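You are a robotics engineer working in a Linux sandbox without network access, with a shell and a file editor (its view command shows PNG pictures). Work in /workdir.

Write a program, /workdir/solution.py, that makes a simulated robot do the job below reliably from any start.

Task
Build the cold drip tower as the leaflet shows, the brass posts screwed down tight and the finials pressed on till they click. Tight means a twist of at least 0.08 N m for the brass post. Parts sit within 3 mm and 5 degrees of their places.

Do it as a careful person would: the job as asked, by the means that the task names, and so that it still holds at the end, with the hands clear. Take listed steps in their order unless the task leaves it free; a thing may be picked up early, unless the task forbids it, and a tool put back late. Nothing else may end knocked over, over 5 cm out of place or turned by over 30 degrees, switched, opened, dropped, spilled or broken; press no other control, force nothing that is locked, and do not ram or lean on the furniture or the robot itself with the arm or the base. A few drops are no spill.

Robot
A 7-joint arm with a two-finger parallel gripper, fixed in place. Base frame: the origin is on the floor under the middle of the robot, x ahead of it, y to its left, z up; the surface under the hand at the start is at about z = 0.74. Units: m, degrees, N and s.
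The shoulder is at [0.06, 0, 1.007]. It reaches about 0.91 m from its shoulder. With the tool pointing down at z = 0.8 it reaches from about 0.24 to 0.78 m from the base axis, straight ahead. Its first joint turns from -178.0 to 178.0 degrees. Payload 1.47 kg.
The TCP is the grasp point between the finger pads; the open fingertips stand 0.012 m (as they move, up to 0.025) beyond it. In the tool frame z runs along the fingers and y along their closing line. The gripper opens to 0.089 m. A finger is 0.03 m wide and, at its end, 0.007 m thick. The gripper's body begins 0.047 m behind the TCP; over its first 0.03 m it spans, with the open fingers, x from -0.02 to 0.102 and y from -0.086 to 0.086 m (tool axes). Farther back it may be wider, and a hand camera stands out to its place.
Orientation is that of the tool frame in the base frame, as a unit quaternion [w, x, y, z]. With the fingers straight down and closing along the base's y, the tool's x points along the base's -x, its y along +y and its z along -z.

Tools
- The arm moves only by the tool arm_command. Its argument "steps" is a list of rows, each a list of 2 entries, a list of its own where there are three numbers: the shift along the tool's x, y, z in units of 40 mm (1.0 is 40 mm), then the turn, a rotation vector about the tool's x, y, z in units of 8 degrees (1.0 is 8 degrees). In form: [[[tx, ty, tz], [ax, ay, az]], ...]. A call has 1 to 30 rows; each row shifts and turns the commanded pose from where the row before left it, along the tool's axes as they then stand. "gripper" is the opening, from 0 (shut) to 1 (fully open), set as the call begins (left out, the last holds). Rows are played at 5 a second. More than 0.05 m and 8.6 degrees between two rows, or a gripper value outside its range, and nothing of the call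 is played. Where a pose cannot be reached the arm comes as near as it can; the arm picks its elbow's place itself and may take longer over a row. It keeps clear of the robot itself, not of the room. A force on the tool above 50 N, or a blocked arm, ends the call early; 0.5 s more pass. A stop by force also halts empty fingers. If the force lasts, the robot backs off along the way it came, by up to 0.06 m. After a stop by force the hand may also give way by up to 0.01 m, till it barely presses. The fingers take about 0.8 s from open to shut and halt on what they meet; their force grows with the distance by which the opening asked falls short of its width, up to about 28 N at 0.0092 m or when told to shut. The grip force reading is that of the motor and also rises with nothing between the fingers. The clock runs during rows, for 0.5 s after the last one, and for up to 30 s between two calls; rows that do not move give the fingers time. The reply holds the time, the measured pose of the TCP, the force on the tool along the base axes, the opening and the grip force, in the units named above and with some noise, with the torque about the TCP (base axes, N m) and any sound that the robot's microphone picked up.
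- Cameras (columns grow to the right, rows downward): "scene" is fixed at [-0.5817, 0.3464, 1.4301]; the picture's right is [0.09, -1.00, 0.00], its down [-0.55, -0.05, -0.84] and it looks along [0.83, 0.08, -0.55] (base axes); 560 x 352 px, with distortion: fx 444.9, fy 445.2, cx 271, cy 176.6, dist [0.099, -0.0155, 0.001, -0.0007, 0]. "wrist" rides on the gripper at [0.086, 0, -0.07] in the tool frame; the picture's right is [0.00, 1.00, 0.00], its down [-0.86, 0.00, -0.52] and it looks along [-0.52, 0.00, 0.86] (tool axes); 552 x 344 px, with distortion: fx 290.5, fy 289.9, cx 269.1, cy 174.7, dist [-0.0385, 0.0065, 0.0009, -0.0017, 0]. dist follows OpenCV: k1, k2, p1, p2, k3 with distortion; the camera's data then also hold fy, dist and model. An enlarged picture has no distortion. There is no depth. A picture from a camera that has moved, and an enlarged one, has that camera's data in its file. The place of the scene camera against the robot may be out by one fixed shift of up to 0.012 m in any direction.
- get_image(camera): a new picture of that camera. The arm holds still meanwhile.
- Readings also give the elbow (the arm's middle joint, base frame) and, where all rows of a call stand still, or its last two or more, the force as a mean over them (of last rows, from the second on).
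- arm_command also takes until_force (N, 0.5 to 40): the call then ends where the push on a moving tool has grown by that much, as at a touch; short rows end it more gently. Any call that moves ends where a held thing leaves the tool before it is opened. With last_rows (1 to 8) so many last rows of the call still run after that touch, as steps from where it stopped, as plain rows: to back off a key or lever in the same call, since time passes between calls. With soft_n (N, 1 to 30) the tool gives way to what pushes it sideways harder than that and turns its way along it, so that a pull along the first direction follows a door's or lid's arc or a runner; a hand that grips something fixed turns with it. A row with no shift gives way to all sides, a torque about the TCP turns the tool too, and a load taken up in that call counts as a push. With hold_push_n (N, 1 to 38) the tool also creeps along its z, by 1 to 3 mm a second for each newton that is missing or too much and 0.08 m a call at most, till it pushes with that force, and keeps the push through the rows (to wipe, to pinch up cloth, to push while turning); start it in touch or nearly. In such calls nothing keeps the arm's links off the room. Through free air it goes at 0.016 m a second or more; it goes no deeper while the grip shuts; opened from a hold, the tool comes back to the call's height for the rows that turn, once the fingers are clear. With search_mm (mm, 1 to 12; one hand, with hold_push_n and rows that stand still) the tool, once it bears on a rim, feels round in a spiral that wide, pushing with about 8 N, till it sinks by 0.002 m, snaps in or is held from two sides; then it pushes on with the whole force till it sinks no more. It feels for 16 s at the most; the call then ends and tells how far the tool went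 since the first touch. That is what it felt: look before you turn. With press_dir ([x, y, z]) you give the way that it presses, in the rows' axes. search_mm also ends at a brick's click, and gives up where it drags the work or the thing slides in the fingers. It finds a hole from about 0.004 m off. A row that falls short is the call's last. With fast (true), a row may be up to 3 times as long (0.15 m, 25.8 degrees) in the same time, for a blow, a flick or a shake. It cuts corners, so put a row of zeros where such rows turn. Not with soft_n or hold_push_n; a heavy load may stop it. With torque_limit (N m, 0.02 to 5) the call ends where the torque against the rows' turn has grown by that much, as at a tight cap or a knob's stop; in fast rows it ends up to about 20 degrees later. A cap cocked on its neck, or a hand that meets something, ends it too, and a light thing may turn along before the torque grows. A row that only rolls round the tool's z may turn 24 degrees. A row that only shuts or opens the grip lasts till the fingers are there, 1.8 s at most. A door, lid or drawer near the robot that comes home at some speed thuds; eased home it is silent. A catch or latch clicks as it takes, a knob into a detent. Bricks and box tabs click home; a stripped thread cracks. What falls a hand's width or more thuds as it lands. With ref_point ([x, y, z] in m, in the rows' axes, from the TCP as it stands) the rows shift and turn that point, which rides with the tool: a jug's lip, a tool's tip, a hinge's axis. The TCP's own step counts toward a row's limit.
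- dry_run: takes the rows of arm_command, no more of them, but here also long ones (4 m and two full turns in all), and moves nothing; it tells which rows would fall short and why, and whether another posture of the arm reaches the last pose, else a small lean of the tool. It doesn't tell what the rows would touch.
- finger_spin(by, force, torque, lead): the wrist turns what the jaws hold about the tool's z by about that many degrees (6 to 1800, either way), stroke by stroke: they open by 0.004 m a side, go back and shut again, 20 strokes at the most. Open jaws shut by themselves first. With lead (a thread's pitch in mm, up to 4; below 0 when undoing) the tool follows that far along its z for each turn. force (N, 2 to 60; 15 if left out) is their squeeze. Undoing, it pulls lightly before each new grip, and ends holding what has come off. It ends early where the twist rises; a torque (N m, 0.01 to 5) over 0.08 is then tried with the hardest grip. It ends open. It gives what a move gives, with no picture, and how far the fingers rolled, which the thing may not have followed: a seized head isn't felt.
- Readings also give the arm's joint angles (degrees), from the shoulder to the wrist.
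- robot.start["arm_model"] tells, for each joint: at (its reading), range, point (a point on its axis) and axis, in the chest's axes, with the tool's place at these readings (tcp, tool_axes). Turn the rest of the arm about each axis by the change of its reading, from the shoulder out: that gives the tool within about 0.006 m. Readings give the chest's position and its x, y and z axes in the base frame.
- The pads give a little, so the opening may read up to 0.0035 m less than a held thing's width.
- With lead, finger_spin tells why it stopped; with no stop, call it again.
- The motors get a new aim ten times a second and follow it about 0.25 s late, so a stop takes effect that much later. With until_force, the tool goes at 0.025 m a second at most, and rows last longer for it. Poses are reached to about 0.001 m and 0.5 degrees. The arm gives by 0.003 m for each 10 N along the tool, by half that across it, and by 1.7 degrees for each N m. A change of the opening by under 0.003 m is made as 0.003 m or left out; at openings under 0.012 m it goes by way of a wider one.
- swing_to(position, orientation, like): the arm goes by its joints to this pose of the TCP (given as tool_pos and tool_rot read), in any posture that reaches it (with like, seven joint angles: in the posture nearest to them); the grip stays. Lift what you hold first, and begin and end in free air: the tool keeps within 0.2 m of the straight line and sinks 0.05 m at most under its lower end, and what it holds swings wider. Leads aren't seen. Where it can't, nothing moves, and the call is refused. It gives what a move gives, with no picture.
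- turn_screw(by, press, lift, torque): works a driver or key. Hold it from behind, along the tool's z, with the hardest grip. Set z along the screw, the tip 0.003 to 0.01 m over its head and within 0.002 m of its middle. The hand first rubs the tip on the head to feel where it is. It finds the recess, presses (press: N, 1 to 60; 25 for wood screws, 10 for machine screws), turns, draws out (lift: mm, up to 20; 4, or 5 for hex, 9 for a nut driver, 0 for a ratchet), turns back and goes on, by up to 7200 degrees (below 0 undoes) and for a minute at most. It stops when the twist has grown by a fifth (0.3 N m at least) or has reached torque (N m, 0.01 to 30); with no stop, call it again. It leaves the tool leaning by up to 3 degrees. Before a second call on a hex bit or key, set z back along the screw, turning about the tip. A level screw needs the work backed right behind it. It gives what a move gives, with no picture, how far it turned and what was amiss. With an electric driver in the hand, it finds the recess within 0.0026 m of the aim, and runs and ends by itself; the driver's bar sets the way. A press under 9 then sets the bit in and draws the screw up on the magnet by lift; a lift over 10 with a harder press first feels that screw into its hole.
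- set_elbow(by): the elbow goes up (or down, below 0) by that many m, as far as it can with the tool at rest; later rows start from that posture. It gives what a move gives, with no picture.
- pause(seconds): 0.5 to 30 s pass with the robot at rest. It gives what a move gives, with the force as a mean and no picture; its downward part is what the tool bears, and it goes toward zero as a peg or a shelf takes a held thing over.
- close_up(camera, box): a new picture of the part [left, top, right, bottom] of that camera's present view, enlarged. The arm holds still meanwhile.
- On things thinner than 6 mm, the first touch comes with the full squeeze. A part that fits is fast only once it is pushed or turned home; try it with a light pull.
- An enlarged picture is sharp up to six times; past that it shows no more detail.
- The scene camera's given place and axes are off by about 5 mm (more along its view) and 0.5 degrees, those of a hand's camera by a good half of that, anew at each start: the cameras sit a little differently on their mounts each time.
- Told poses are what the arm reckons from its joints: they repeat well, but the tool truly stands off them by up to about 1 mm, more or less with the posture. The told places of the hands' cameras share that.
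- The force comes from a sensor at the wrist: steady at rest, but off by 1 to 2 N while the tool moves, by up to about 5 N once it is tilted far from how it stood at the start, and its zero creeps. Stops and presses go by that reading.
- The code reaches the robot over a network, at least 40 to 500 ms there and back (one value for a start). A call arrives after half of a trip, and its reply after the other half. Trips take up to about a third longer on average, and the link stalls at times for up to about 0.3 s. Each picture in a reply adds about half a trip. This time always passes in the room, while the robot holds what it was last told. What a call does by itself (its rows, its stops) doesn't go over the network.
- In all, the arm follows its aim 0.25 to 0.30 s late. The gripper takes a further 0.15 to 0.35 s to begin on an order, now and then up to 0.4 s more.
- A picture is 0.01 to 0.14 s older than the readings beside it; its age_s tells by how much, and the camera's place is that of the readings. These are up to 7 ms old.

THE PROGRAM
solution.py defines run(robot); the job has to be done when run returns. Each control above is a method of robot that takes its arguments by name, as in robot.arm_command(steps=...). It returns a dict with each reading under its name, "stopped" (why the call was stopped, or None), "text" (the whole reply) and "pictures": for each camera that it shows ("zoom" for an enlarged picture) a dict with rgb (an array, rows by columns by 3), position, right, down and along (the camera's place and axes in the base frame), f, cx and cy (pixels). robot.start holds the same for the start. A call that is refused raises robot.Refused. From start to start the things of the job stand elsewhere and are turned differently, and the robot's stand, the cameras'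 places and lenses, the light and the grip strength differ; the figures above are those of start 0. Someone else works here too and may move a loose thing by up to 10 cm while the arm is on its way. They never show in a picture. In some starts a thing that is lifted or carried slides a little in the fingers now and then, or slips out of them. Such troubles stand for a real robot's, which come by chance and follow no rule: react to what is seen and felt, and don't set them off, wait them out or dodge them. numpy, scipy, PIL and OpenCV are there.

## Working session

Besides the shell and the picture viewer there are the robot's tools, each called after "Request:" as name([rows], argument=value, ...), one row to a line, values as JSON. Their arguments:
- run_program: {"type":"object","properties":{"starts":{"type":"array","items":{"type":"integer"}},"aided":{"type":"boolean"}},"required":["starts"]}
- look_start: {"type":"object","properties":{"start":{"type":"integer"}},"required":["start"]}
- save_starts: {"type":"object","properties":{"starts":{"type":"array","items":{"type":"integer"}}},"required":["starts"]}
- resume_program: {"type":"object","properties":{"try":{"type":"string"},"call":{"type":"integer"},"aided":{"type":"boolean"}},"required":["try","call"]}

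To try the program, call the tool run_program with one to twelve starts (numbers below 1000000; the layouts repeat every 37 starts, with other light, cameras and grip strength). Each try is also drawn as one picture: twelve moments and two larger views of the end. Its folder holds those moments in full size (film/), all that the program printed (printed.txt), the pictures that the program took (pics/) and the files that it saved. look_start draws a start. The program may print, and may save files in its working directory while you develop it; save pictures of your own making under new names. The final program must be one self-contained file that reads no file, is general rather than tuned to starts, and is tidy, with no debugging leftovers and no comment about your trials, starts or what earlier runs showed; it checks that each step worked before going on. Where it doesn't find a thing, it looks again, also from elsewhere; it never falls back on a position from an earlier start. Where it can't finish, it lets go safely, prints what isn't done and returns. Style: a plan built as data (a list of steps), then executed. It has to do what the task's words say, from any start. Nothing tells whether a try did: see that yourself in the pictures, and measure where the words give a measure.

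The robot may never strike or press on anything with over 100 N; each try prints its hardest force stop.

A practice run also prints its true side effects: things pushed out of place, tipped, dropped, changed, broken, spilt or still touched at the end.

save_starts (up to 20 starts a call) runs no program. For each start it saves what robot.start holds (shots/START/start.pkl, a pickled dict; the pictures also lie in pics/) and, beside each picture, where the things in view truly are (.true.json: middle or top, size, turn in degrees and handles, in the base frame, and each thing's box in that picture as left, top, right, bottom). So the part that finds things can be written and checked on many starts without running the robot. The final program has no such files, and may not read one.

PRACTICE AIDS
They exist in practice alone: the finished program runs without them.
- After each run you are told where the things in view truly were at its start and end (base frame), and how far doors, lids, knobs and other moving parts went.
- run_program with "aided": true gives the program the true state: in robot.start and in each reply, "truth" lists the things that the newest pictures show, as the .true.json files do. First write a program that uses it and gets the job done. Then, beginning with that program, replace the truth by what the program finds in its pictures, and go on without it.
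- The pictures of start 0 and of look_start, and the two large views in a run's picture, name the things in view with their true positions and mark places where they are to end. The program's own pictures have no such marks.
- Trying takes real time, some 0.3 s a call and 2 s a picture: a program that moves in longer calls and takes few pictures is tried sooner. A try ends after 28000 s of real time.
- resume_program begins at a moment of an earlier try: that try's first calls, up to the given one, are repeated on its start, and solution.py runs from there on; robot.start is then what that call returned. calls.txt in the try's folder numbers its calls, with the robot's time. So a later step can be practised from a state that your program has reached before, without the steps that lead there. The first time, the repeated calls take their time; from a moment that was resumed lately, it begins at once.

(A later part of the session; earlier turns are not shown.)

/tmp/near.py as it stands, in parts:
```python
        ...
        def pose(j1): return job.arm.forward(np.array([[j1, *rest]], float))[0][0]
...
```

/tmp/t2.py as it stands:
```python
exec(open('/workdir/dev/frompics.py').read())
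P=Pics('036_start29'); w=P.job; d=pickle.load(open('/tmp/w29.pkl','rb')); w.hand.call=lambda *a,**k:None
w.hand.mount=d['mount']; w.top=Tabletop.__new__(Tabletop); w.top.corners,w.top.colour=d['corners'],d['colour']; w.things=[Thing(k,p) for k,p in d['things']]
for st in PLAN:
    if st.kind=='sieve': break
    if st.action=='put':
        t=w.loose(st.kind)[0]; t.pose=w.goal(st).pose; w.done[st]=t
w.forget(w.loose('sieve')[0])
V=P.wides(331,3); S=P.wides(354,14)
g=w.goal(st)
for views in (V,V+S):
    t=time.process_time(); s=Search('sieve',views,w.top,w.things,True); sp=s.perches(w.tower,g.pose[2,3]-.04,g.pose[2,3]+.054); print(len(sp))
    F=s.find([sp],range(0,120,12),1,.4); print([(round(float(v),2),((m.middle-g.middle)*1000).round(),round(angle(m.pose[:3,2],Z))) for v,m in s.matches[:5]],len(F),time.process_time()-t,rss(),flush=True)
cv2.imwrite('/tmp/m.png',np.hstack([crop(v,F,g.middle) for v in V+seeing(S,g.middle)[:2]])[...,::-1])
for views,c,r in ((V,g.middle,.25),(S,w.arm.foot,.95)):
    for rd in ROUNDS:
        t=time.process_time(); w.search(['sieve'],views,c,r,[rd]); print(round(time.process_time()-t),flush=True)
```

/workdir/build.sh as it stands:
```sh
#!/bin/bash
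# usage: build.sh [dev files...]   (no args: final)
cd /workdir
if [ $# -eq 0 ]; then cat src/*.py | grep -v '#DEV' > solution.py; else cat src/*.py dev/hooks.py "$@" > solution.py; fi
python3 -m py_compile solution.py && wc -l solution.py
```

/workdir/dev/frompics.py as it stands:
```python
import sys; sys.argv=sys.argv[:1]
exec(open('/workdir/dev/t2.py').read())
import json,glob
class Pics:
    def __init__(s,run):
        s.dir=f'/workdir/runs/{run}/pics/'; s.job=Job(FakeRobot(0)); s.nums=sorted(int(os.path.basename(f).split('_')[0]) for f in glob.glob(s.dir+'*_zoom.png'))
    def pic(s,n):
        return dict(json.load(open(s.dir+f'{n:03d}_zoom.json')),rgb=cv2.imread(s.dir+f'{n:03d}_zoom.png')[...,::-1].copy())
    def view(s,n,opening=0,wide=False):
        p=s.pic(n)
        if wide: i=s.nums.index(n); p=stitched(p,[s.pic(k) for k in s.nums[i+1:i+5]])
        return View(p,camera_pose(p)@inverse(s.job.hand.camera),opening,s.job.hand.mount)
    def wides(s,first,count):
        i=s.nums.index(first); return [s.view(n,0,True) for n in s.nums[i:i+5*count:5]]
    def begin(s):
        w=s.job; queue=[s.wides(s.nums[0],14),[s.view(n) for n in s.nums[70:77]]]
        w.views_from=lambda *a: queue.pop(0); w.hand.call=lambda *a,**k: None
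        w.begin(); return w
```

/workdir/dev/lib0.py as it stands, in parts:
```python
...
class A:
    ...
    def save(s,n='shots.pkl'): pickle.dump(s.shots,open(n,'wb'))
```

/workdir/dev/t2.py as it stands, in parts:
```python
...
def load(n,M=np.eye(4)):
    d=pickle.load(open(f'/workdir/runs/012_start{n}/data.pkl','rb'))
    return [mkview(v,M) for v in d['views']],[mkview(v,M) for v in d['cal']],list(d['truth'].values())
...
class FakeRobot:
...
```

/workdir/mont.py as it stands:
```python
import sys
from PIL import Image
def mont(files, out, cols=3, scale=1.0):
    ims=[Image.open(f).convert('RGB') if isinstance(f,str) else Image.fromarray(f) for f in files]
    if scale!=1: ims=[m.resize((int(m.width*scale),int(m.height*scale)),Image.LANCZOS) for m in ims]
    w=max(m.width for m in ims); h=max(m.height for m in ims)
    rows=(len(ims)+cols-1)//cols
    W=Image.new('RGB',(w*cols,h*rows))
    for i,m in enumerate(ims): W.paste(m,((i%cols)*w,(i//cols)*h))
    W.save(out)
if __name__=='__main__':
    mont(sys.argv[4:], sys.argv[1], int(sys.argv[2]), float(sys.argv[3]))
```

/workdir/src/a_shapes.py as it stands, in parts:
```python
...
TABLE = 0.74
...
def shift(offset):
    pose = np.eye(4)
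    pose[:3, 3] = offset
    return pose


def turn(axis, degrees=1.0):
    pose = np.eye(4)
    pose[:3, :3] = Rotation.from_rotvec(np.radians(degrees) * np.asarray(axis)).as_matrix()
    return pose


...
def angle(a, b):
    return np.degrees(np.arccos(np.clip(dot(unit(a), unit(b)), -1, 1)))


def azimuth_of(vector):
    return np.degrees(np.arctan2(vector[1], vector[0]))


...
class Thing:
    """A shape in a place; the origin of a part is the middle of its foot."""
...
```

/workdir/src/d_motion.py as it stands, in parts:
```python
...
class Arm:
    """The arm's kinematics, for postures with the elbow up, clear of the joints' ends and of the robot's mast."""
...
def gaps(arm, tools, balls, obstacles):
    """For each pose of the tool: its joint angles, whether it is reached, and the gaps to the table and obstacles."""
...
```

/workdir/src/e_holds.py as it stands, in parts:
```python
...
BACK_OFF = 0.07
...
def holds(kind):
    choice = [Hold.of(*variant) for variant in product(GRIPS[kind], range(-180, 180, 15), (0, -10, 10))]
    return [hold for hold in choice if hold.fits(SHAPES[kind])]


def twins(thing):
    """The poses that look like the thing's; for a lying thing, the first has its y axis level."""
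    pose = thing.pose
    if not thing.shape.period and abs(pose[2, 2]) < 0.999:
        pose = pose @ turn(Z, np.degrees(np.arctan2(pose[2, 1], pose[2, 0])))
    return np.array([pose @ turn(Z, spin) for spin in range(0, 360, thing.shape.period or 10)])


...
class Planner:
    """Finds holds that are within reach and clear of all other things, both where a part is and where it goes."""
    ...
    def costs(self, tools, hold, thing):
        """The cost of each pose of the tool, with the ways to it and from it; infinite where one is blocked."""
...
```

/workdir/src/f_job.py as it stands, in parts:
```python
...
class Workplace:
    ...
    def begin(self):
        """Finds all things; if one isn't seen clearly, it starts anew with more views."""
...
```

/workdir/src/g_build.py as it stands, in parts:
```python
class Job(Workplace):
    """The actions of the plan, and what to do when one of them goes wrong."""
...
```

```bash
cd /workdir && cat src/g_build.py src/h_run.py; cat dev/hooks.py; cat dev/t2.py; cat dev/res.sh
```

```text
class Job(Workplace):
    """The actions of the plan, and what to do when one of them goes wrong."""

    def goal(self, step):
        corner = np.eye(4) if step.corner is None else CORNERS[step.corner]
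        return Thing(step.kind, self.base.pose @ corner @ shift(step.height * MM * Z))

    def part(self, step):
        """The part that an earlier step has put where this one works."""
        return next(part for put, part in self.done.items() if (put.kind, put.corner) == (step.kind, step.corner))

    def in_place(self, thing, step):
        goal = self.goal(step)
        off = (thing.pose[:3, 3] - goal.pose[:3, 3]) / MM
        turned = min(angle(thing.pose[:3, 0], twin[:3, 0]) for twin in twins(goal)) if goal.shape.period else 0
        return (norm(off[:2]) < 3 and -3.5 < off[2] < step.proud + 3
                and max(turned, angle(thing.pose[:3, 2], Z)) < 4 + step.proud)

    # ---- close looks

    def sighting(self, step, views, others):
        """The part as the views show it at or over its place, or None."""
        part = self.goal(step)
        rises = np.outer(np.arange(-2, step.depth + 6), MM * Z)
        values = agreement(part, views, others, rises, 0.0015) - 3 * norm(rises)
        part.pose = shift(rises[values.argmax()]) @ part.pose
        fit([part], views, freedom((0.7, 0.7, 2), (1.5, 1.5, 1.5)), others)
        value = agreement(part, views, others)[0]
        log('   sighting', step.kind, round(value, 2), (part.pose[:3, 3] - self.goal(step).pose[:3, 3]) * 1000, round(angle(part.pose[:3, 2], Z), 1))  #DEV
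        return part if value > (FAINT if self.in_place(part, step) else 0.55) else None

    def check_part(self, step, part):
        """Withdraws and makes sure that the part has stayed in its place; in doubt, by looks from all round."""
        self.withdraw()
        close_view, others = partial(self.hand.view, [part]), self.besides(part)
        views = [close_view()]
        seen = self.sighting(step, views, others)
        show(f'check', views[0], [seen or part], self)  #DEV
        if seen and not self.in_place(seen, step):
            seen = self.sighting(step, self.views_round(part.middle, (50, 35, 20), close_view), others)
        if not (seen and self.in_place(seen, step)):
            raise self.surprise(part.middle, f"the {step.kind} isn't seen in its place")
        part.pose[:3, 3] = seen.pose[:3, 3]

    def seat(self, step):
        """The part's place, corrected by a close look at as much of the tower as the held part doesn't hide."""
        goal, tower = self.goal(step), self.tower
        under = [thing for thing in tower if thing.kind == step.onto and norm((thing.middle - goal.middle)[:2]) < 0.02]
        for thing in under:
            goal.pose[:2, 3] = (goal.pose[:2, 3] + thing.pose[:2, 3]) / 2
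        view = self.hand.view([goal], 0.045)
        seen = [copy(thing) for thing in tower]
        others = self.besides(*tower)
        fit(seen, [view], freedom((0.6, 0.6, 0.4), (0, 0, 0.4)), others)
        values = [agreement(thing, [view], others + seen, fewest=0.12)[0] for thing in seen]
        goal.pose[:2] = (seen[0].pose @ inverse(tower[0].pose) @ goal.pose)[:2]
        log('   seat', np.sort(values)[:-4:-1], (goal.middle - self.goal(step).middle) * 1000)  #DEV
        show('seat', view, seen, self, others + seen)  #DEV
        shown = sum(view.shows(contour(thing, view.eye, others + seen)[0]).sum() for thing in seen)
        if shown > 60 and max(values) < FAINT:
            raise self.surprise(self.base.middle, "the tower isn't seen where it was")
        return goal

    def measure_hold(self):
        """Brings the hold up to date, if the part is seen clearly in the fingers."""
        tool, (hold, first) = self.hand.tool, self.taken
        part = Thing(self.held.kind, tool @ inverse(hold.pose))
        view = self.hand.view([part], 0.02)
        downs = -np.linspace(tool[2, :3], first[2, :3], 1 + int(angle(tool[2, :3], first[2, :3]) / 20))
        seen, value = slid(part, view, tool @ hold.pinch, unit(downs * (X + Z)) @ tool[:3, :3].T)
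        log('   in hand', round(value, 2), (seen.middle - part.middle) * 1000, Rotation.from_matrix(tool[:3, :3].T @ seen.pose[:3, :3] @ part.pose[:3, :3].T @ tool[:3, :3]).as_rotvec(degrees=True).round(1))  #DEV
        self.held = part; show('hand', view, [seen], self, [])  #DEV
        if value > FAINT:
            self.hold = replace(hold, pose=inverse(seen.pose) @ tool)
        self.check_grip()

    def release_pose(self, target):
        """The tool's pose, turned least from the present one, that has the held part as the target is."""
        poses = twins(target)
        if not target.shape.period:
            lean = Rotation.align_vectors(target.pose[:3, 2], self.held.pose[:3, 2])[0].as_matrix()
            poses[:, :3, :3] = lean @ self.held.pose[:3, :3]
        return min(poses @ self.hold.pose, key=lambda tool: norm(rotation_vector(self.hand.tool, tool)))

    # ---- taking and leaving

    def close_in(self, tool):
        hover = tool @ shift(-BACK_OFF * Z)
        self.slide(hover)
        self.refuge = hover
        if self.feel(tool, TOUCH, 0.005) > 0.003:
            raise self.surprise(tool[:3, 3], "the fingers met something on their way")
        self.slide(tool)

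    def pick(self, way):
        thing, hold, hand = way.source, way.hold, self.hand
        hover, views = way.grasp @ shift(-BACK_OFF * Z), []
        flat = angle((hover @ hand.camera)[:3, 3] - thing.middle, Z) > 55
        self.travel(shift(0.09 * flat * Z) @ hover, hold.wide)
        if flat:
            views.append(hand.view([thing], 0.02))
            self.slide(hover)
        views.append(hand.view([thing], 0.02))
        enough = FAINT if self.faults else SEEN
        found = self.confirm(thing, views) and agreement(thing, views[-1:], self.besides(thing))[0] > enough
        show(f'pick', views[-1], [thing], self)  #DEV
        if not found:
            self.forget(thing)
            raise self.surprise(thing.middle, f"the {thing.kind} isn't seen where it was")
        tools = twins(thing) @ hold.pose
        grasp = min(tools, key=lambda tool: norm(rotation_vector(way.grasp, tool)))
        if np.isinf(Planner(self.arm, self.things).costs(grasp[None], hold, thing)[0]):
            raise Trouble(f"the {thing.kind} needs another hold")
        self.close_in(grasp)
        hand.grip(0)
        log('   gripped', round(hand.opening, 4), hold.width, hand.reading['force'])  #DEV
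        if not -0.005 < hand.opening - hold.width < 0.002:
            hand.grip(hold.wide)
            raise self.surprise(thing.middle, f"the fingers didn't close on the {thing.kind} as meant")
        self.forget(thing)
        self.held, self.hold, self.refuge = Thing(thing.kind, hand.tool @ inverse(hold.pose)), hold, None
        self.taken, self.faults, self.pushes = (hold, hand.tool), 0, []
        self.move([[hand.tool, shift(0.025 * Z) @ hand.tool]], stride=0.006)

    def let_go(self, pose):
        """Opens the fingers; the part is then taken to rest in that pose."""
        part, self.held = Thing(self.held.kind, pose), None
        self.things.append(part)
        self.hand.grip(self.hold.wide)
        self.refuge = self.hand.tool @ shift(-BACK_OFF * Z)
        return part

    def park(self, target, release):
        self.travel(shift(0.03 * Z) @ release)
        self.measure_hold()
        release = self.release_pose(target)
        self.slide(shift(0.02 * Z) @ release)
        if self.feel(shift(-0.008 * Z) @ release, TOUCH) > 0.014:
            raise self.surprise(target.middle, "something lies where the part was to rest")
        self.let_go(target.pose)
        self.withdraw()

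    def set_aside(self):
        """Lays what is held on a free part of the table: at rest if the hold allows it, else as it is held."""
        planner, held = Planner(self.arm, self.things), self.held
        places = planner.parkings(held.kind, self.top)
        lowest = np.r_[held.middle[:2], held.skin[:, 2].min()]
        as_held = [Thing(held.kind, shift(np.r_[place.middle[:2], TABLE + rise] - lowest) @ held.pose)
                   for place in places[:1] + places[-1:] for rise in (0, 0.005)]
        way = planner.transfer([None], [self.hold], places) or planner.transfer([None], [self.hold], as_held)
        if not way:
            raise Trouble(f"there is no room to lay the {held.kind} down")
        self.park(way.target, way.release)

    def way_to(self, goal, without=None):
        """How the held part, or else a loose one of the goal's kind, can go toward the goal; or None."""
        parts = [part for part in self.loose(goal.kind) if part is not without and not self.held]
        parts = [part for part in parts if norm(part.middle - goal.middle) < 0.06][:1] or parts
        planner = Planner(self.arm, self.besides(parts[0] if len(parts) == 1 else self.held, without))
        parkings = planner.parkings(goal.kind, self.top)
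        if self.held:
            return planner.way([None], [self.hold], goal, parkings)
        return planner.way(parts, holds(goal.kind), goal, parkings)

    def push_clear(self, part, push):
        """Pushes a part out of a corner with the shut fingertips."""
        self.pushes.append(push.offset)
        self.travel(push.tool @ shift(-BACK_OFF * Z))
        self.close_in(push.tool)
        short = self.feel(shift(push.offset) @ push.tool, TOUCH, 0.005)
        log('   pushed clear', part.kind, push.offset * 1000, 'short', round(short * 1000), 'tilt', round(angle(push.tool[:3, 2], -Z)))  #DEV
        self.forget(part)
        self.doubt = part.middle + push.offset - short * unit(push.offset)
        self.slide(push.tool, 0.01)

    def lay_aside(self, planner, part):
        """Moves a loose part to a roomy place; returns whether there was a way to."""
        if way := planner.transfer([part], holds(part.kind), planner.parkings(part.kind, self.top)):
            self.pick(way)
            self.park(way.target, way.release)
        return bool(way)

    def make_room(self, goal):
        """Lays aside what is held, or a neighbour that is in the hand's way; or pushes the part clear."""
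        if self.held:
            return self.set_aside()
        planner, parts = Planner(self.arm, self.things), self.loose(goal.kind)
        apart = {thing: min(thing.distance(part.skin).min() for part in [*parts, goal])
                 for kind in GRIPS for thing in self.loose(kind) if thing not in parts[:1]}
        neighbours = sorted((thing for thing in apart if apart[thing] < 0.1), key=apart.get)
        for near in self.hand.in_touch(neighbours):
            if self.way_to(goal, without=near) and self.lay_aside(planner, near):
                return
        if not Planner(self.arm, self.besides(*parts)).transfer([None], holds(goal.kind), [goal]):
            raise self.surprise(goal.middle, f"there is no room for the hand where the {goal.kind} goes")
        for part in parts:
            if np.ptp(part.skin[:, 2]) < 0.08 and (push := planner.push(part, self.top, self.pushes)):
                return self.push_clear(part, push)
        for near in neighbours:
            if self.lay_aside(planner, near):
                return

    def insert(self, step, release):
        hand, over = self.hand, shift((step.depth + 5) * MM * Z)
        self.travel(shift(0.022 * Z) @ over @ release)
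        for _ in range(2):
            self.measure_hold()
            goal, planned = self.seat(step), release
            release = self.release_pose(goal)
            self.slide(over @ release, 0.01)
            if norm(release[:3, 3] - planned[:3, 3]) < 0.003:
                break
        self.refuge, beyond = hand.tool, shift(-0.008 * Z) @ release
        proud = self.feel(beyond, TOUCH, 0.003) / MM - 8
        log('   touch', round(proud, 1), (hand.tool[:3, 3] - release[:3, 3]) * 1000, hand.reading['force'], hand.reading['stopped'])  #DEV
        if missed := proud > step.depth - 3 > step.proud:
            hand.call("arm_command", steps=[hand.STILL] * 5, hold_push_n=8, search_mm=4, press_dir=hand.down.tolist())
            self.check_grip()
            proud = (hand.tool[2, 3] - release[2, 3]) / MM
            log('   searched', round(proud, 1), (hand.tool[:3, 3] - release[:3, 3]) * 1000, hand.reading['force'], hand.reading['stopped'])  #DEV
        for force in (12, 20):
            if step.proud + 1.5 < proud < step.depth - 3:
                beyond = shift((release[2, 3] - 0.01 - hand.tool[2, 3]) * Z) @ hand.tool
                proud = self.feel(beyond, force, 0.003) / MM - 10
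                log('   pushed', round(proud, 1), (hand.tool[:3, 3] - release[:3, 3]) * 1000, hand.reading['force'], hand.reading['stopped'])  #DEV
        if not -6 < proud < step.depth - 3:
            raise Trouble(f"the {step.kind} didn't go home")
        if step.corner is None and not missed:
            self.slide(shift(proud * MM * Z) @ release)
            log('   centred', (hand.tool[:3, 3] - release[:3, 3]) * 1000, hand.reading['force'])  #DEV
        return self.let_go(shift(np.clip(proud, 0, step.proud) * MM * Z) @ goal.pose)

    def reach(self, part, choice):
        """Hovers over a part of the tower; returns the tool's pose for the best of those holds."""
        if not (way := Planner(self.arm, self.things).transfer([None], choice, [part])):
            raise self.surprise(part.middle, f"there is no room for the hand at the {part.kind}")
        self.travel(way.release @ shift(-BACK_OFF * Z), way.hold.wide)
        return way.release

    # ---- the actions of the plan

    def put(self, step):
        if self.held and (self.faults > 1 or self.held.kind != step.kind):
            self.set_aside()
        for part in self.loose(step.kind):
            if self.in_place(part, step):
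                return part
        for _ in range(3):
            if not (self.held or self.loose(step.kind)):
                raise self.surprise(self.base.middle, f"no {step.kind} is found")
            goal = self.goal(step)
            if not (way := self.way_to(goal)):
                self.make_room(goal)
                raise Trouble(f"there was no room to take the {step.kind} to its place")
            log('  way', round(way.cost, 2), 'to goal' if way.target is goal else 'to parking', 'tilts', [t is not None and round(angle(t[:3, 2], -Z)) for t in (way.grasp, way.release)], way.hold.width)  #DEV
            if not self.held:
                self.pick(way)
            if way.target is goal:
                part = self.insert(step, way.release)
                self.check_part(step, part)
                return part
            self.park(way.target, way.release)
        raise Trouble(f"the {step.kind} can't be turned the right way up")

    def screw(self, step):
        post, hold, hand = self.part(step), Hold.of(GRIPS[step.kind][0]), self.hand
        tool = self.reach(post, [hold])
        tool[:2, 3] = self.seat(step).middle[:2]
        self.close_in(tool)
        for _ in range(3):
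            reply = hand.call("finger_spin", by=1800, lead=1.25, torque=TIGHT, force=20)
            hand.asked = None
            log('   spin', reply['stopped'], (hand.tool[:3, 3] - tool[:3, 3]) * 1000, reply.get('fingers rolled'))  #DEV
            if tight := "rose to the torque" in reply["text"]:
                break
        hand.grip(hold.wide)
        self.refuge = hand.tool @ shift(-BACK_OFF * Z)
        if not tight:
            raise self.surprise(post.middle, "the post doesn't get tight")
        self.check_part(step, post)
        return post

    def press(self, step):
        finial, hand = self.part(step), self.hand
        tool = self.reach(finial, [Hold.of(OVER_FINIAL, lean) for lean in (0, -15, 15)])
        self.close_in(tool)
        if self.feel(shift(-0.016 * Z) @ tool, TOUCH, 0.002) < 0.002:
            raise self.surprise(finial.middle, "the fingertips didn't meet the finial")
        log('   on finial', round((hand.tool[2, 3] - fingertip(0) - self.goal(step).pose[2, 3] - finial.shape.height) * 1000, 1))  #DEV
        steady = {"steps": [hand.STILL] * 8, "press_dir": hand.down.tolist()}
        further = {"steps": [[(0.025 * hand.down).tolist(), [0, 0, 0]]] * 2 + [hand.STILL] * 3}
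        for push in ({**steady, "hold_push_n": 24}, {**steady, "hold_push_n": 38}, further):
            reply = hand.call("arm_command", **push)
            log('   pressed', round((hand.tool[2, 3] - fingertip(0) - self.goal(step).pose[2, 3] - finial.shape.height) * 1000, 1), hand.reading['force'])  #DEV
            if norm(reply["force"]) < 12:
                raise self.surprise(finial.middle, "the fingertips slid off the finial")
            if "snap" in reply["text"]:
                break
        else:
            if not self.faults:
                raise self.surprise(finial.middle, "no click was heard")
            print(f"The finial at corner {step.corner + 1} may not be home: it bears the hardest push without a click.")
        self.check_part(step, finial)
        return finial

    # ---- carrying out the plan

    def look_on_tower(self, step):
        """Adds the step's part if it is seen at its place, or caught askew near it."""
        goal = self.goal(step)
        views = self.views_round(goal.middle + 0.01 * Z, (50, 35, 20), self.wide_view)
        search = Search(step.kind, views, self.top, self.besides(self.held, *self.tower), fallen=True)
        heights, tilts = goal.pose[2, 3] + np.array([-40, step.depth + 20]) * MM, [0, *leaning_tilts(step.kind)]
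        parts = search.perched(self.tower, heights, self.hand.in_touch(tilts)), self.sighting(step, views, self.things)
        values = {part: agreement(part, views, self.things)[0] + 0.1 * self.in_place(part, step) for part in parts
                  if part and not any(overlap(part, thing) for thing in self.loose(step.kind))}
        self.things += sorted(values, key=values.get)[-1:]
        log(' perched', step.kind, np.array(list(values.values())), [(round(float(v), 2), ((m.middle - goal.middle) * 1000).round(), round(angle(m.pose[:3, 2], Z))) for v, m in search.matches[:3]])  #DEV
        dump(f'perch{self.hand.calls}', views, self, step=tuple(step))  #DEV

    def look_again(self, step):
        """Looks round the place in doubt and, if the step's part isn't found there, on the tower and all the table."""
        centre, self.doubt, goal = self.doubt, None, self.goal(step)
        self.shunned = [Thing("headroom", goal.pose @ shift((goal.shape.height + (step.depth - 120) * MM) * Z))]
        if at_tower := norm(centre - self.base.middle) < 0.15:
            centre[2] = (TABLE + goal.middle[2]) / 2
        views = self.views_round(centre, (40, 22, 0) if at_tower else (22, 0, -22), self.wide_view)
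        self.check_things(views)
        for thing in self.things[:]:
            if at_tower and thing.kind == step.kind and norm(thing.middle - self.goal(step).middle) < 0.04:
                self.forget(thing)
        self.search(KINDS, views, centre, NEARBY, STRICT_ROUNDS)
        if at_tower and self.lacking(step.kind):
            self.look_on_tower(step)
        if self.faults < 3:
            self.search(KINDS, views, centre, NEARBY, ROUNDS[1:])
        dump(f'again{self.hand.calls}', views, self, centre=centre)  #DEV
        if self.lacking(step.kind):
            views = self.survey()
            self.check_things(views)
            self.search(KINDS, views, self.arm.foot, WHOLE_TABLE, ROUNDS)
            dump(f'again{self.hand.calls}', views, self, centre=self.arm.foot)  #DEV

    def inspect(self):
        """Looks at the finished tower; a part that has left its place counts as not put."""
        views = self.views_round(self.base.middle + 0.16 * Z, (50, 35, 20), lambda: self.hand.view(self.tower))
        dump('final', views, self)  #DEV
        self.check_things(views)

    def carry_out(self, plan):
        attempts = Counter()
        while step := next((step for step in plan if step not in self.done), None):
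            attempts[step] += 1
            if attempts[step] > ATTEMPTS:
                return
            log('STEP', describe(step), 't', self.hand.reading['t'], 'real', round(time.time() - _T0), 'calls', self.hand.calls)  #DEV
            try:
                self.withdraw()
                if self.doubt is not None:
                    self.look_again(step)
                self.shunned = []
                if all(earlier in self.done for earlier in plan[:plan.index(step)]):
                    self.done[step] = part = getattr(self, step.action)(step)
                    part.pose[2, 3] = min(part.pose[2, 3], self.goal(step).pose[2, 3] + step.proud * MM)
                if len(self.done) == len(plan):
                    self.inspect()
            except Trouble as trouble:
                print(f"Trying to {describe(step)}: {trouble}.")
                log('TROUBLE', trouble)  #DEV
                self.faults += 1
                if self.faults > 1 and self.doubt is None:
                    self.doubt = self.base.middle
            save(self)  #DEV

    def stand_clear(self):
        """Lets go of what is held, on the table or else on what is below, and takes the hand away."""
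        with suppress(Trouble):
            if self.held:
                self.set_aside()
        with suppress(Trouble):
            if self.held:
                self.feel(shift((TABLE - self.hand.tool[2, 3]) * Z) @ self.hand.tool, TOUCH)
                self.let_go(self.held.pose)
            self.withdraw()


def run(robot):
    job = Job(robot)
    try:
        job.begin()
        save(job)  #DEV
        job.carry_out(PLAN)
    except Trouble as trouble:
        print(f"Can't begin: {trouble}.")
    job.stand_clear()
    left = [describe(step) for step in PLAN if step not in job.done]
    print(f"Not done: {'; '.join(left)}." if left else "The tower is built.")
    log('END', left[:1], 'real', round(time.time() - _T0), 'cpu', round(time.process_time()), 'rss', resource.getrusage(resource.RUSAGE_SELF).ru_maxrss // 1024)  #DEV


import pickle, time, resource, os
np.set_printoptions(precision=2, suppress=True, linewidth=200)
_T0 = time.time()
_LOG = open('log.txt', 'w')
_N = [0]
_NAMES = {'amber flask': 'flask', 'steel sieve': 'sieve', 'china spreader': 'spreader', 'drip valve': 'valve', 'walnut lid': 'lid', 'brass finial': 'finial'}
def log(*a): print(*a, file=_LOG, flush=True)
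def packview(v): return dict(png=cv2.imencode('.png', v.rgb)[1], f=v.f, centre=v.centre, told=v.told, pose=v.pose, open=np.packbits(v.open))
def dump(name, views, job, **more):
    pickle.dump(dict(views=[packview(v) for v in views], things=[(t.kind, t.pose) for t in job.things], mount=job.hand.mount,
                     corners=job.top.corners, colour=job.top.colour, start={k: v for k, v in job.hand.robot.start.items() if k != 'pictures'},
                     held=job.held and (job.held.kind, job.held.pose), tool=job.hand.tool, truth=job.hand.reading.get('truth'),
                     done=[(tuple(s), job.things.index(t)) for s, t in job.done.items()], **more), open(f'{name}.pkl', 'wb'))
def show(name, view, things, job, blockers=None):
    _N[0] += 1
    os.makedirs('v', exist_ok=True)
    name = f'v/{_N[0]:03d}_{name}_{things[0].kind.replace(" ", "")}'
    dump(name, [view], job, subject=[(t.kind, t.pose) for t in things])
    m = view.rgb.copy()
    for t in things:
        P, W = contour(t, view.eye, job.besides() if blockers is None else blockers)
        for u in view.project(P)[::2]:
            if np.abs(u).max() < 5000: cv2.circle(m, tuple(np.int32(u * 16)), 8, (255, 0, 255), -1, cv2.LINE_AA, 4)
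        near = [k for k in job.hand.reading.get('truth') or [] if _NAMES.get(k['name'], k['name']) == t.kind and 'centre' in k]
        if near and name.count('seat') == 0:
            k = min(near, key=lambda k: norm(k['centre'] - t.middle))
            log('      truth-est', name, (k['centre'] - t.middle) * 1000, 'tilt', k.get('tilt'), round(angle(t.pose[:3, 2], Z), 1))
    cv2.imwrite(name + '.jpg', m[..., ::-1])
def save(job):
    os.makedirs('s', exist_ok=True)
    pickle.dump(dict(things=[(t.kind, t.pose) for t in job.things], mount=job.hand.mount, corners=job.top.corners, colour=job.top.colour,
                     held=job.held and (job.held.kind, job.held.pose), hold=job.hold and (job.hold.pose, job.hold.pinch, job.hold.width, job.hold.wide, 0), first=job.taken and job.taken[1], doubt=job.doubt, refuge=job.refuge,
                     start=job.hand.robot.start, calls=job.hand.calls,
                     done=[(tuple(s), job.things.index(t)) for s, t in job.done.items()]), open(f's/{job.hand.calls}.pkl', 'wb'))
def restore(robot, path):
    d = pickle.load(open(path, 'rb'))
    now = robot.start
    class R:
        start, Refused = d['start'], robot.Refused
        def __getattr__(s, k): return getattr(robot, k)
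    job = Job(R())
    job.hand.reading = {**d['start'], **now}
    job.hand.mount, job.hand.calls = d['mount'], d['calls']
    job.top = Tabletop.__new__(Tabletop); job.top.corners, job.top.colour = d['corners'], d['colour']
    job.things = [Thing(k, p) for k, p in d['things']]
    job.done = {Step(*s): job.things[i] for s, i in d['done']}
    job.held, job.hold, job.doubt, job.refuge = d['held'] and Thing(*d['held']), d['hold'] and Hold(*d['hold']), d['doubt'], d['refuge']
    job.taken = job.hold, d['first']
    job.hand.call('pause', seconds=0.5)
    return job
import sys,pickle,time,os,resource
os.environ['OPENBLAS_NUM_THREADS']='1'
sys.path.insert(0,'/workdir')
from mont import mont
for f in sorted(x[:-3] for x in os.listdir('/workdir/src') if x.endswith('.py')): exec(compile(open(f'/workdir/src/{f}.py').read(),f,'exec'))
np.set_printoptions(precision=4, suppress=True, linewidth=200)
NAMES={'amber flask':'flask','steel sieve':'sieve','china spreader':'spreader','drip valve':'valve','walnut lid':'lid','brass finial':'finial','valve holder':'cup','peg board':'rack'}
def mkview(v,M=np.eye(4)):
    T=v['told']
    return View(dict(rgb=cv2.imdecode(v['png'],1),f=v['f'],cx=v['centre'][0],cy=v['centre'][1],position=T[:3,3],right=T[:3,0],down=T[:3,1],along=T[:3,2]),v['tool'],v['opening'],M)
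def load(n,M=np.eye(4)):
    d=pickle.load(open(f'/workdir/runs/012_start{n}/data.pkl','rb'))
    return [mkview(v,M) for v in d['views']],[mkview(v,M) for v in d['cal']],list(d['truth'].values())
def draw(view,things,blockers=None,col=(255,0,255),k=1):
    m=cv2.resize(np.uint8(view.rgb),None,fx=k,fy=k,interpolation=cv2.INTER_CUBIC)
    o=cv2.resize(np.uint8(view.open),None,fx=k,fy=k)==0; m[o]=m[o]//2+np.uint8([0,0,60])
    for t in things:
        P,W=contour(t,view.eye,things if blockers is None else blockers)
        for u in (view.project(P)+.5)*k-.5:
            if np.abs(u).max()<5000: cv2.circle(m,tuple(np.int32(u*16)),8,col,-1,cv2.LINE_AA,4)
    return m
def rss(): return resource.getrusage(resource.RUSAGE_SELF).ru_maxrss//1024
STARTS=[38,2,41,42,45,9,14]
def world(n):
    c=pickle.load(open(f'/workdir/runs/012_start{n}/cal.pkl','rb'))
    V,C,T=load(n,c['M'])
    return V,C,T,[Thing(k,p) for k,p in c['things']]
def crop(view,things,centre,half=0.06,size=300,**k):
    m=draw(view,things,**k); u=view.project(np.array([centre]))[0]; r=int(half/view.pixel_size(np.array(centre)))
    m=cv2.getRectSubPix(m,(2*r,2*r),tuple(map(float,u)))
    return cv2.resize(m,(size,size),interpolation=cv2.INTER_CUBIC)
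def seeing(V,p): return [v for v in V if (0<v.project(np.array([p]))[0]).all() and (v.project(np.array([p]))[0]<v.rgb.shape[1::-1]).all()]
class FakeRobot:
    class Refused(Exception): pass
    def __init__(s,n): s.start=pickle.load(open(f'/workdir/shots/{n}/start.pkl','rb'))
def fakeview(h,tool,opening=0):
    c=tool@h.camera; L=h.lens
    return View(dict(rgb=np.zeros_like(L['rgb']),f=L['f'],cx=L['cx'],cy=L['cy'],position=c[:3,3],right=c[:3,0],down=c[:3,1],along=c[:3,2]),tool,opening,np.eye(4))

def log(*a): print(*a)
def dump(*a,**k): pass
def unpack(d):
    v=View.__new__(View); v.rgb=cv2.imdecode(d['png'],1); v.f,v.centre,v.told,v.pose=d['f'],d['centre'],d['told'],d['pose']; v.fields={}
    v.open=np.unpackbits(d['open'])[:v.rgb.shape[0]*v.rgb.shape[1]].reshape(v.rgb.shape[:2])>0
    return v
def dumped(path):
    d=pickle.load(open(path if path.startswith('/') else '/workdir/runs/'+path,'rb'))
    return [unpack(v) for v in d['views']],[Thing(k,p) for k,p in d['things']],d
def offline(path,n=0):
    V,K,d=dumped(path); r=FakeRobot(n); r.start={**r.start,**d['start']}; w=globals().get('Job',Workplace)(r); w.top=Tabletop(V); w.things=K; w.hand.mount=d['mount']
    return w,V,d
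def show(*a,**k): pass
def save(*a,**k): pass
#!/bin/bash
# res.sh RUN CALL
cat > /tmp/res.py <<F

def run(robot):
    job = restore(robot, '/workdir/runs/$1/s/$2.pkl')
    job.carry_out(PLAN)
    job.stand_clear()
    print('left', [describe(step) for step in PLAN if step not in job.done])
F
/workdir/build.sh /tmp/res.py
```

Request:
save_starts(starts=[32,29,34])

```text
shots/32: start.pkl, pics/000_scene.true.json, pics/000_wrist.true.json
shots/29: start.pkl, pics/000_scene.true.json, pics/000_wrist.true.json
shots/34: start.pkl, pics/000_scene.true.json, pics/000_wrist.true.json
```

```bash
cd /workdir && ls shots | tr '\n' ' '; echo; ls runs/041_start32; ls runs | grep -E "start(32|69|106)"; tail -60 runs/041_start32/calls.txt | cut -c1-160
```

```text
0 1 10 11 12 13 14 15 16 17 18 19 2 29 3 32 34 4 5 6 7 8 9 
calls.txt
film
film.png
pics
printed.txt
solution.py
035_start32
041_start32
498 1336.0 s close_up
499 1337.9 s arm_command
500 1340.3 s arm_command
501 1342.2 s arm_command
502 1344.8 s arm_command
503 1354.3 s arm_command
504 1356.1 s arm_command
505 1356.3 s close_up
506 1358.1 s arm_command
507 1362.6 s arm_command
508 1364.0 s arm_command
509 1366.1 s arm_command
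510 1368.5 s arm_command
511 1376.0 s arm_command
512 1379.6 s arm_command
513 1380.6 s set_elbow
514 1382.0 s arm_command
515 1382.2 s close_up
516 1384.1 s arm_command
517 1385.5 s arm_command
518 1387.7 s arm_command
519 1389.7 s arm_command
520 1392.2 s arm_command
521 1402.2 s arm_command
522 1404.0 s arm_command
523 1404.2 s close_up
524 1405.8 s arm_command
525 1410.0 s arm_command
526 1411.3 s arm_command
527 1412.7 s arm_command
528 1414.9 s arm_command
529 1417.2 s arm_command
530 1418.9 s set_elbow
531 1425.6 s arm_command
532 1429.2 s arm_command
533 1430.5 s arm_command
534 1430.7 s close_up
535 1432.7 s arm_command
536 1435.0 s arm_command
537 1436.9 s arm_command
538 1439.5 s arm_command
539 1449.3 s arm_command
540 1451.0 s arm_command
541 1451.2 s close_up
542 1453.1 s arm_command
543 1454.5 s arm_command
544 1458.8 s arm_command
545 1460.2 s arm_command
546 1462.5 s arm_command
547 1464.8 s arm_command
548 1472.2 s arm_command
549 1475.7 s arm_command
550 1477.0 s set_elbow
551 1478.3 s arm_command
552 1478.5 s close_up
553 1480.5 s arm_command
554 1481.8 s arm_command
555 1484.4 s arm_command
556 1486.7 s arm_command
557 1489.3 s arm_command
```

```bash
cd /workdir && python3 - <<'E'
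import json
for t in json.load(open('shots/32/pics/000_scene.true.json')) if isinstance(json.load(open('shots/32/pics/000_scene.true.json')),list) else json.load(open('shots/32/pics/000_scene.true.json')).get('things'):
    print({k:v for k,v in t.items() if k not in('box','handles')})
E
cat src/c_search.py | sed -n 1,140p
```

```text
{'name': 'black post', 'centre': [0.681, 0.278, 0.816], 'size': [0.018, 0.018, 0.128], 'yaw': -93.0, 'tilt': 0, 'foot_top_z': [0.752, 0.88]}
{'name': 'black post', 'centre': [0.677, 0.208, 0.816], 'size': [0.018, 0.018, 0.128], 'yaw': -93.0, 'tilt': 0, 'foot_top_z': [0.752, 0.88]}
{'name': 'black post', 'centre': [0.673, 0.138, 0.816], 'size': [0.018, 0.018, 0.128], 'yaw': -93.0, 'tilt': 0, 'foot_top_z': [0.752, 0.88]}
{'name': 'walnut yoke', 'centre': [0.625, -0.316, 0.746], 'size': [0.132, 0.119, 0.012], 'yaw': -87.0, 'tilt': 0, 'foot_top_z': [0.74, 0.752]}
{'name': 'maple yoke', 'centre': [0.738, -0.492, 0.746], 'size': [0.132, 0.119, 0.012], 'yaw': -119.0, 'tilt': 0, 'foot_top_z': [0.74, 0.752]}
{'name': 'amber flask', 'centre': [0.389, -0.049, 0.776], 'size': [0.056, 0.056, 0.072], 'yaw': -4.0, 'tilt': 0, 'foot_top_z': [0.74, 0.812]}
{'name': 'brew cylinder', 'centre': [0.508, -0.298, 0.774], 'size': [0.054, 0.054, 0.069], 'yaw': 143.0, 'tilt': 0, 'foot_top_z': [0.74, 0.809]}
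{'name': 'steel sieve', 'centre': [0.427, -0.464, 0.761], 'size': [0.054, 0.054, 0.043], 'yaw': 168.0, 'tilt': 0, 'foot_top_z': [0.74, 0.783]}
{'name': 'china spreader', 'centre': [0.406, -0.28, 0.748], 'size': [0.048, 0.048, 0.017], 'yaw': -77.0, 'tilt': 0, 'foot_top_z': [0.74, 0.757]}
{'name': 'drip valve', 'centre': [0.436, -0.213, 0.764], 'size': [0.038, 0.038, 0.049], 'yaw': 90.0, 'tilt': 0, 'foot_top_z': [0.74, 0.789]}
{'name': 'water cylinder', 'centre': [0.459, 0.427, 0.774], 'size': [0.058, 0.058, 0.068], 'yaw': -58.0, 'tilt': 0, 'foot_top_z': [0.74, 0.808]}
{'name': 'walnut lid', 'centre': [0.454, 0.211, 0.754], 'size': [0.058, 0.058, 0.029], 'yaw': 31.0, 'tilt': 0, 'foot_top_z': [0.74, 0.769]}
{'name': 'brass post', 'centre': [0.616, 0.282, 0.807], 'size': [0.018, 0.018, 0.111], 'yaw': -93.0, 'tilt': 0, 'foot_top_z': [0.752, 0.863]}
{'name': 'brass finial', 'centre': [0.75, 0.079, 0.75], 'size': [0.021, 0.021, 0.029], 'yaw': -136.0, 'tilt': 85, 'foot_top_z': [0.736, 0.764]}
{'name': 'brass post', 'centre': [0.612, 0.212, 0.807], 'size': [0.018, 0.018, 0.111], 'yaw': -93.0, 'tilt': 0, 'foot_top_z': [0.752, 0.863]}
{'name': 'brass finial', 'centre': [0.709, 0.37, 0.75], 'size': [0.021, 0.021, 0.029], 'yaw': 121.0, 'tilt': 85, 'foot_top_z': [0.736, 0.764]}


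# ---------------------------------------------------------------- finding things

# How many there are of each kind, in the order of the search; its colour against the table's; how much that varies.
Kind = namedtuple("Kind", "count colour spread")
KINDS = {
    "base": Kind(1, (-0.39, 0.02, -0.37), 1.2),
    "leaflet": Kind(1, (-0.19, -0.05, 0.41), 1.0),
    "rack": Kind(1, (-0.31, 0.17, 0.23), 1.0),
    "walnut yoke": Kind(1, (-0.38, 0.02, -0.33), 1.0),
    "maple yoke": Kind(1, (-0.29, 0.15, 0.33), 1.0),
    "spreader": Kind(1, (-0.12, -0.15, 0.48), 0.8),
    "flask": Kind(1, (-0.47, 0.41, -0.57), 1.3),
    "cup": Kind(1, (-0.34, 0.24, -0.14), 1.5),
    "lid": Kind(1, (-0.45, 0.15, -0.58), 1.5),
    "water cylinder": Kind(1, (-0.12, 0.08, -0.36), 1.6),
    "sieve": Kind(1, (-0.15, -0.13, -0.15), 1.3),
    "brew cylinder": Kind(1, (-0.03, -0.06, -0.12), 1.0),
    "black post": Kind(3, (-0.26, 0.04, -1.0), 1.2),
    "brass post": Kind(3, (-0.55, 0.89, -0.22), 1.7),
    "valve": Kind(1, (-0.40, 0.68, -0.11), 1.8),
    "finial": Kind(3, (-0.39, 0.71, -0.19), 1.6),
}
# A fallen cylinder shows its glass and its brass side by side.
FALLEN_COLOURS = {"water cylinder": [((0.07, -0.23, -0.2), 0.5), ((-0.35, 0.9, -0.3), 1.3)],
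                  "brew cylinder": [((-0.06, -0.08, -0.03), 0.05), ((-0.45, 0.8, -0.1), 1.5)]}
USUAL_TILTS = {"finial": [84, 0], "valve": [0, 60]}
SUPPORTS = {"rack": 0.012, "base": 0.024}
LEVEL = freedom((2, 2, 0), (0, 0, 4))
LYING = freedom((2, 2, 0.7), (3, 3, 5))
ASKEW = freedom((3, 3, 3), (8, 8, 8))
CLEAR, SEEN, FAINT, GONE = 0.62, 0.5, 0.4, 0.12


def grid(low, high, step, height=TABLE):
    xs, ys = (spaced(a, b, step * 1.0001) for a, b in zip(low, high))
    return np.stack(np.meshgrid(xs, ys, height, indexing="ij"), -1).reshape(-1, 3)


def leaning_tilts(kind):
    return range(8, 41, 8) if SHAPES[kind].period else range(12, 180, 12)


def overlap(first, second, depth=0.004):
    apart = norm(first.middle - second.middle)
    if apart > (first.shape.size + second.shape.size) / 2:
        return False
    if apart < 0.012 and first.shape.period == second.shape.period:
        return True
    return min(first.distance(second.skin).min(), second.distance(first.skin).min()) < -depth


def in_sight(thing, views, blockers):
    """How many times over the views would show the thing."""
    probes = carry(thing.pose, thing.shape.core)
    return sum((view.shows(probes) & ~hidden(probes, view.eye, blockers)).mean() for view in views)


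def settle(thing, views, known, reach, fewest):
    """Fits a loose thing to the views, a lying one also end for end; returns how well it then agrees."""
    views = [view for view in views if view.shows(thing.skin[::10]).any()]
    lying = abs(thing.pose[2, 2]) < 0.999
    pivot, spread = thing.skin.mean(0), (LYING if lying else LEVEL) * np.clip(len(views), 1, 2)
    rivals = [Thing(thing.kind, shift(pivot) @ turn(Z, yaw) @ shift(-pivot) @ thing.pose)
              for yaw in (0, 180)[:1 + lying]]
    for rival in rivals:
        fit([rival], views, spread, known, reaches=np.geomspace(reach, 0.8, 7))
    values = [agreement(rival, views, known, fewest=fewest)[0] for rival in rivals]
    thing.pose = rivals[np.argmax(values)].pose
    return max(values)


def home_in(thing, views, span):
    """Brings a large thing close to its edges by trying all level shifts and turns in a span that shrinks."""
    while span > 0.004:
        offsets, pivot = grid([-span] * 2, [span] * 2, span / 3.5, 0), thing.skin.mean(0)
        poses = [shift(pivot) @ turn(Z, yaw) @ shift(-pivot) @ thing.pose
                 for yaw in np.degrees(np.linspace(-1.6, 1.6, 5) * span / thing.shape.size)]
        values = np.array([agreement(Thing(thing.kind, pose), views, (), offsets, span / 3.5) for pose in poses])
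        turned, shifted = np.unravel_index(values.argmax(), values.shape)
        thing.pose, span = shift(offsets[shifted]) @ poses[turned], 0.5 * span


def realign(thing, views, known, span):
    """Gets a fit that has caught on a neighbouring edge onto the right one, by trying all level shifts in that span."""
    offsets = grid([-span] * 2, [span] * 2, span / 4.5, 0)
    values = agreement(thing, views, known, offsets, span / 4) - 12 * norm(offsets)
    thing.pose = shift(offsets[values.argmax()]) @ thing.pose
    fit([thing], views, LEVEL, known, reaches=np.geomspace(span / 2 / MM, 0.6, 4))


def slid(thing, view, pinch, downs):
    """The held thing as the view shows it, and how well that agrees.

    It may have slid in one of the directions `downs`, or swung about the y axis of the frame `pinch`.
    """
    lengths, rough = np.arange(0, 0.024, 0.0008), []
    for swing, down in product(range(-32, 33, 2), downs):
        trial = Thing(thing.kind, pinch @ turn(Y, swing) @ inverse(pinch) @ thing.pose)
        costs = 0.04 + 4 * lengths + 0.006 * abs(swing)
        values = agreement(trial, [view], (), np.outer(lengths, down), 0.001) - costs
        best = values.argmax()
        rough.append((values[best], costs[best], Thing(thing.kind, shift(lengths[best] * down) @ trial.pose)))
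    matches = []
    for _, cost, trial in [(0, 0, copy(thing)), *sorted(rough, key=lambda match: -match[0])[:8]]:
        fit([trial], [view], freedom((0.2, 0.3, 0.2), (0.5, 0.8, 0.5)), (), pinch[:3, :3], (1.5, 1, 0.7, 0.5))
        matches.append((trial, agreement(trial, [view], slack=0.0005)[0] - cost))
    return max(matches, key=lambda match: match[1])


Calibration = namedtuple("Calibration", "value base mount")


def calibration(base, views, mount):
    """The base's pose and the camera's mount, fitted to the views together from these first guesses."""
    base = copy(base)
    for view in views:
        view.pose = view.told @ mount
    for stage, reaches in enumerate(((8, 6, 4, 3, 2), (3, 2, 1.5, 1.5, 1), (1.5, 1, 0.8, 0.6))):
        if stage == 1:
            base.pose = max((base.pose @ turn(Z, yaw) for yaw in range(-60, 60, 3)),
                            key=lambda pose: agreement(Thing("base", pose), views)[0])
        mount = mount @ fit([base], views, freedom((5, 5, 0), (0, 0, 5)), reaches=reaches,
                            mount_spread=freedom((4, 4, 8), (0.5, 0.5, 0.5)))
    return Calibration(agreement(base, views)[0], base, mount)


def best_calibration(base, views):
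    """The base's rim has several edges side by side, so the fit starts from many depths, then anew from the best."""
    tries = [calibration(base, views, shift(depth * MM * Z)) for depth in range(-15, 16, 6)]
    for offset in (0 * X, X, -X, Y, -Y, Z, -Z, 0 * X):
        best = max(tries, key=lambda one: one.value)
        tries.append(calibration(best.base, views, best.mount @ shift(0.003 * offset)))
    return max(tries, key=lambda one: one.value)


class Tabletop:
    """The green top as a set of pictures shows it."""
```

```bash
cd /workdir && cat > /tmp/y32.py <<'E'
exec(open('/workdir/dev/t2.py').read())
r=FakeRobot(32); arm=Arm(r.start); print(arm.foot, arm.points[1], r.start['arm_model']['range'])
y=Thing('maple yoke',shift([0.724,-0.484,TABLE])@turn(Z,-29))
P=Planner(arm,[y])
for h in holds('maple yoke'):
    tools=twins(y)@h.pose
    for i,t in enumerate(tools):
        if t[2,2]>0.3: continue
        backs=[t@shift(-s*BACK_OFF*Z) for s in (0,0.3,0.65,1)]+[shift(z*Z)@t for z in (0.015,0.04,0.08,0.14)]
        j,re,g=gaps(arm,np.array(backs),h.balls,[])
        if re.any(): print(i,round(angle(t[:3,2],-Z)),'camup',round(t[2,0],2),round(h.cost,2),re.astype(int),j[0].round(),g[0].round(4),P.costs(t[None],h,y))
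E
python3 /tmp/y32.py
```

```text
[ 0.0599 -0.0001  0.74  ] [ 0.0599 -0.0001  1.0071] [[-175.0, 175.0], [-116.0, 118.0], [-175.0, 175.0], [-3.0, 181.0], [-175.0, 175.0], [-95.0, 178.0], [-175.0, 175.0]]
0 45 camup 0.71 2.6 [1 0 0 0 1 1 1 1] [-36.  82.   0.  38.  17.  16. -21.] [0.0008 0.119 ] [inf]
0 30 camup 0.5 2.12 [0 0 0 1 0 0 0 0] [-37.  87.   0.  24.   5.  48. -12.] [0.001  0.0974] [inf]
1 30 camup -0.5 0.0 [0 0 1 1 0 0 0 0] [ -26.   86.    0.   24.  -30.   65. -104.] [-0.004   0.0985] [inf]
1 30 camup -0.5 0.6 [0 0 1 1 0 0 0 0] [ -26.   87.    0.   24.  -29.   66. -104.] [0.001  0.0968] [inf]
1 30 camup -0.5 0.6 [0 1 1 1 0 0 0 0] [ -25.   85.    0.   24.  -30.   63. -104.] [-0.009   0.1008] [inf]
1 45 camup -0.71 0.0 [1 1 1 1 1 1 1 1] [-23.  75.   0.  42. -53.  54. -85.] [-0.0091  0.1329] [inf]
1 45 camup -0.71 0.6 [1 1 1 1 1 1 1 1] [-24.  76.   0.  40. -52.  55. -87.] [-0.002   0.1307] [inf]
1 45 camup -0.71 0.6 [1 1 1 1 1 1 1 1] [-23.  75.   0.  44. -53.  54. -84.] [-0.0161  0.1348] [inf]
1 60 camup -0.87 0.0 [1 1 1 1 1 1 1 1] [-20.  77.   0.  46. -73.  58. -69.] [-0.0439  0.1333] [inf]
1 60 camup -0.87 0.6 [1 1 1 1 1 1 1 1] [-21.  76.   0.  46. -72.  58. -69.] [-0.0352  0.1344] [inf]
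1 60 camup -0.87 0.6 [1 1 1 1 1 1 1 1] [-20.  77.   0.  46. -73.  58. -68.] [-0.0525  0.1321] [inf]
1 75 camup -0.97 0.01 [1 1 1 1 1 1 1 1] [-18.  84.   0.  40. -88.  66. -59.] [-0.077   0.1168] [inf]
1 75 camup -0.97 0.61 [1 1 1 1 1 1 1 1] [-18.  82.   0.  42. -88.  66. -59.] [-0.0673  0.121 ] [inf]
1 75 camup -0.97 0.61 [1 1 1 1 1 1 1 1] [-17.  86.   0.  38. -87.  67. -59.] [-0.0866  0.1121] [inf]
1 90 camup -1.0 0.12 [0 0 1 1 0 1 1 1] [-16. 100.   0.  24. -98.  75. -55.] [-0.106   0.0738] [inf]
1 90 camup -1.0 0.72 [0 1 1 1 1 1 1 1] [-16. 100.   0.  24. -98.  75. -55.] [-0.096   0.0738] [inf]
1 90 camup -1.0 0.72 [0 0 1 1 0 1 1 1] [-16. 100.   0.  24. -97.  74. -55.] [-0.116   0.0738] [inf]
1 90 camup 1.0 0.13 [0 0 1 1 0 1 1 1] [-16. 100.   0.  24. -98.  75. 125.] [-0.061   0.0738] [inf]
1 90 camup 1.0 0.73 [0 0 1 1 0 1 1 1] [-16. 100.   0.  24. -97.  74. 125.] [-0.071   0.0738] [inf]
1 90 camup 1.0 0.73 [0 1 1 1 1 1 1 1] [-16. 100.   0.  24. -98.  75. 125.] [-0.0565  0.0738] [inf]
1 75 camup 0.97 0.63 [1 1 1 1 1 1 1 1] [-18.  84.   0.  40. -88.  66. 121.] [-0.0323  0.1168] [inf]
1 75 camup 0.97 1.23 [1 1 1 1 1 1 1 1] [-17.  86.   0.  38. -87.  67. 121.] [-0.042   0.1121] [inf]
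1 75 camup 0.97 1.23 [1 1 1 1 1 1 1 1] [-18.  82.   0.  42. -88.  66. 121.] [-0.0227  0.121 ] [inf]
1 60 camup 0.87 1.52 [1 1 1 1 1 1 1 1] [-20.  77.   0.  46. -73.  58. 111.] [-0.0083  0.1333] [inf]
1 60 camup 0.87 2.12 [1 1 1 1 1 1 1 1] [-20.  77.   0.  46. -73.  58. 112.] [-0.0169  0.1321] [inf]
1 60 camup 0.87 2.12 [1 1 1 1 1 1 1 1] [-21.  76.   0.  46. -72.  58. 111.] [0.0004 0.1344] [6.3269]
1 45 camup 0.71 2.0 [1 1 1 1 1 1 1 1] [-23.  75.   0.  42. -53.  54.  95.] [-0.0063  0.1329] [inf]
1 45 camup 0.71 2.6 [1 1 1 1 1 1 1 1] [-23.  75.   0.  44. -53.  54.  96.] [-0.0134  0.1348] [inf]
1 45 camup 0.71 2.6 [1 1 1 1 1 1 1 1] [-24.  76.   0.  40. -52.  55.  93.] [0.0008 0.1307] [4.4685]
1 30 camup 0.5 1.52 [0 0 1 1 0 0 0 0] [-26.  86.   0.  24. -30.  65.  76.] [-0.004   0.0985] [inf]
1 30 camup 0.5 2.12 [0 1 1 1 0 0 0 0] [-25.  85.   0.  24. -30.  63.  76.] [-0.009   0.1008] [inf]
1 30 camup 0.5 2.12 [0 0 1 1 0 0 0 0] [-26.  87.   0.  24. -29.  66.  76.] [0.001  0.0968] [inf]
0 30 camup -0.5 0.6 [0 0 0 1 0 0 0 0] [-37.  87.   0.  24.   5.  48. 168.] [0.001  0.0974] [inf]
0 45 camup -0.71 0.6 [1 0 0 0 1 1 1 1] [-36.  82.   0.  38.  17.  16. 159.] [-0.002  0.119] [inf]
```

```bash
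cd /workdir && cat > /tmp/onlybegin.py <<'E'

def run(robot):
    job = Job(robot)
    job.begin()
    save(job)
    for t in job.things: print(t.kind, t.pose[:3, 3].round(3), round(azimuth_of(t.pose[:3, 0])), round(angle(t.pose[:3, 2], Z)))
E
./build.sh /tmp/onlybegin.py
```

```text
2097 solution.py
```

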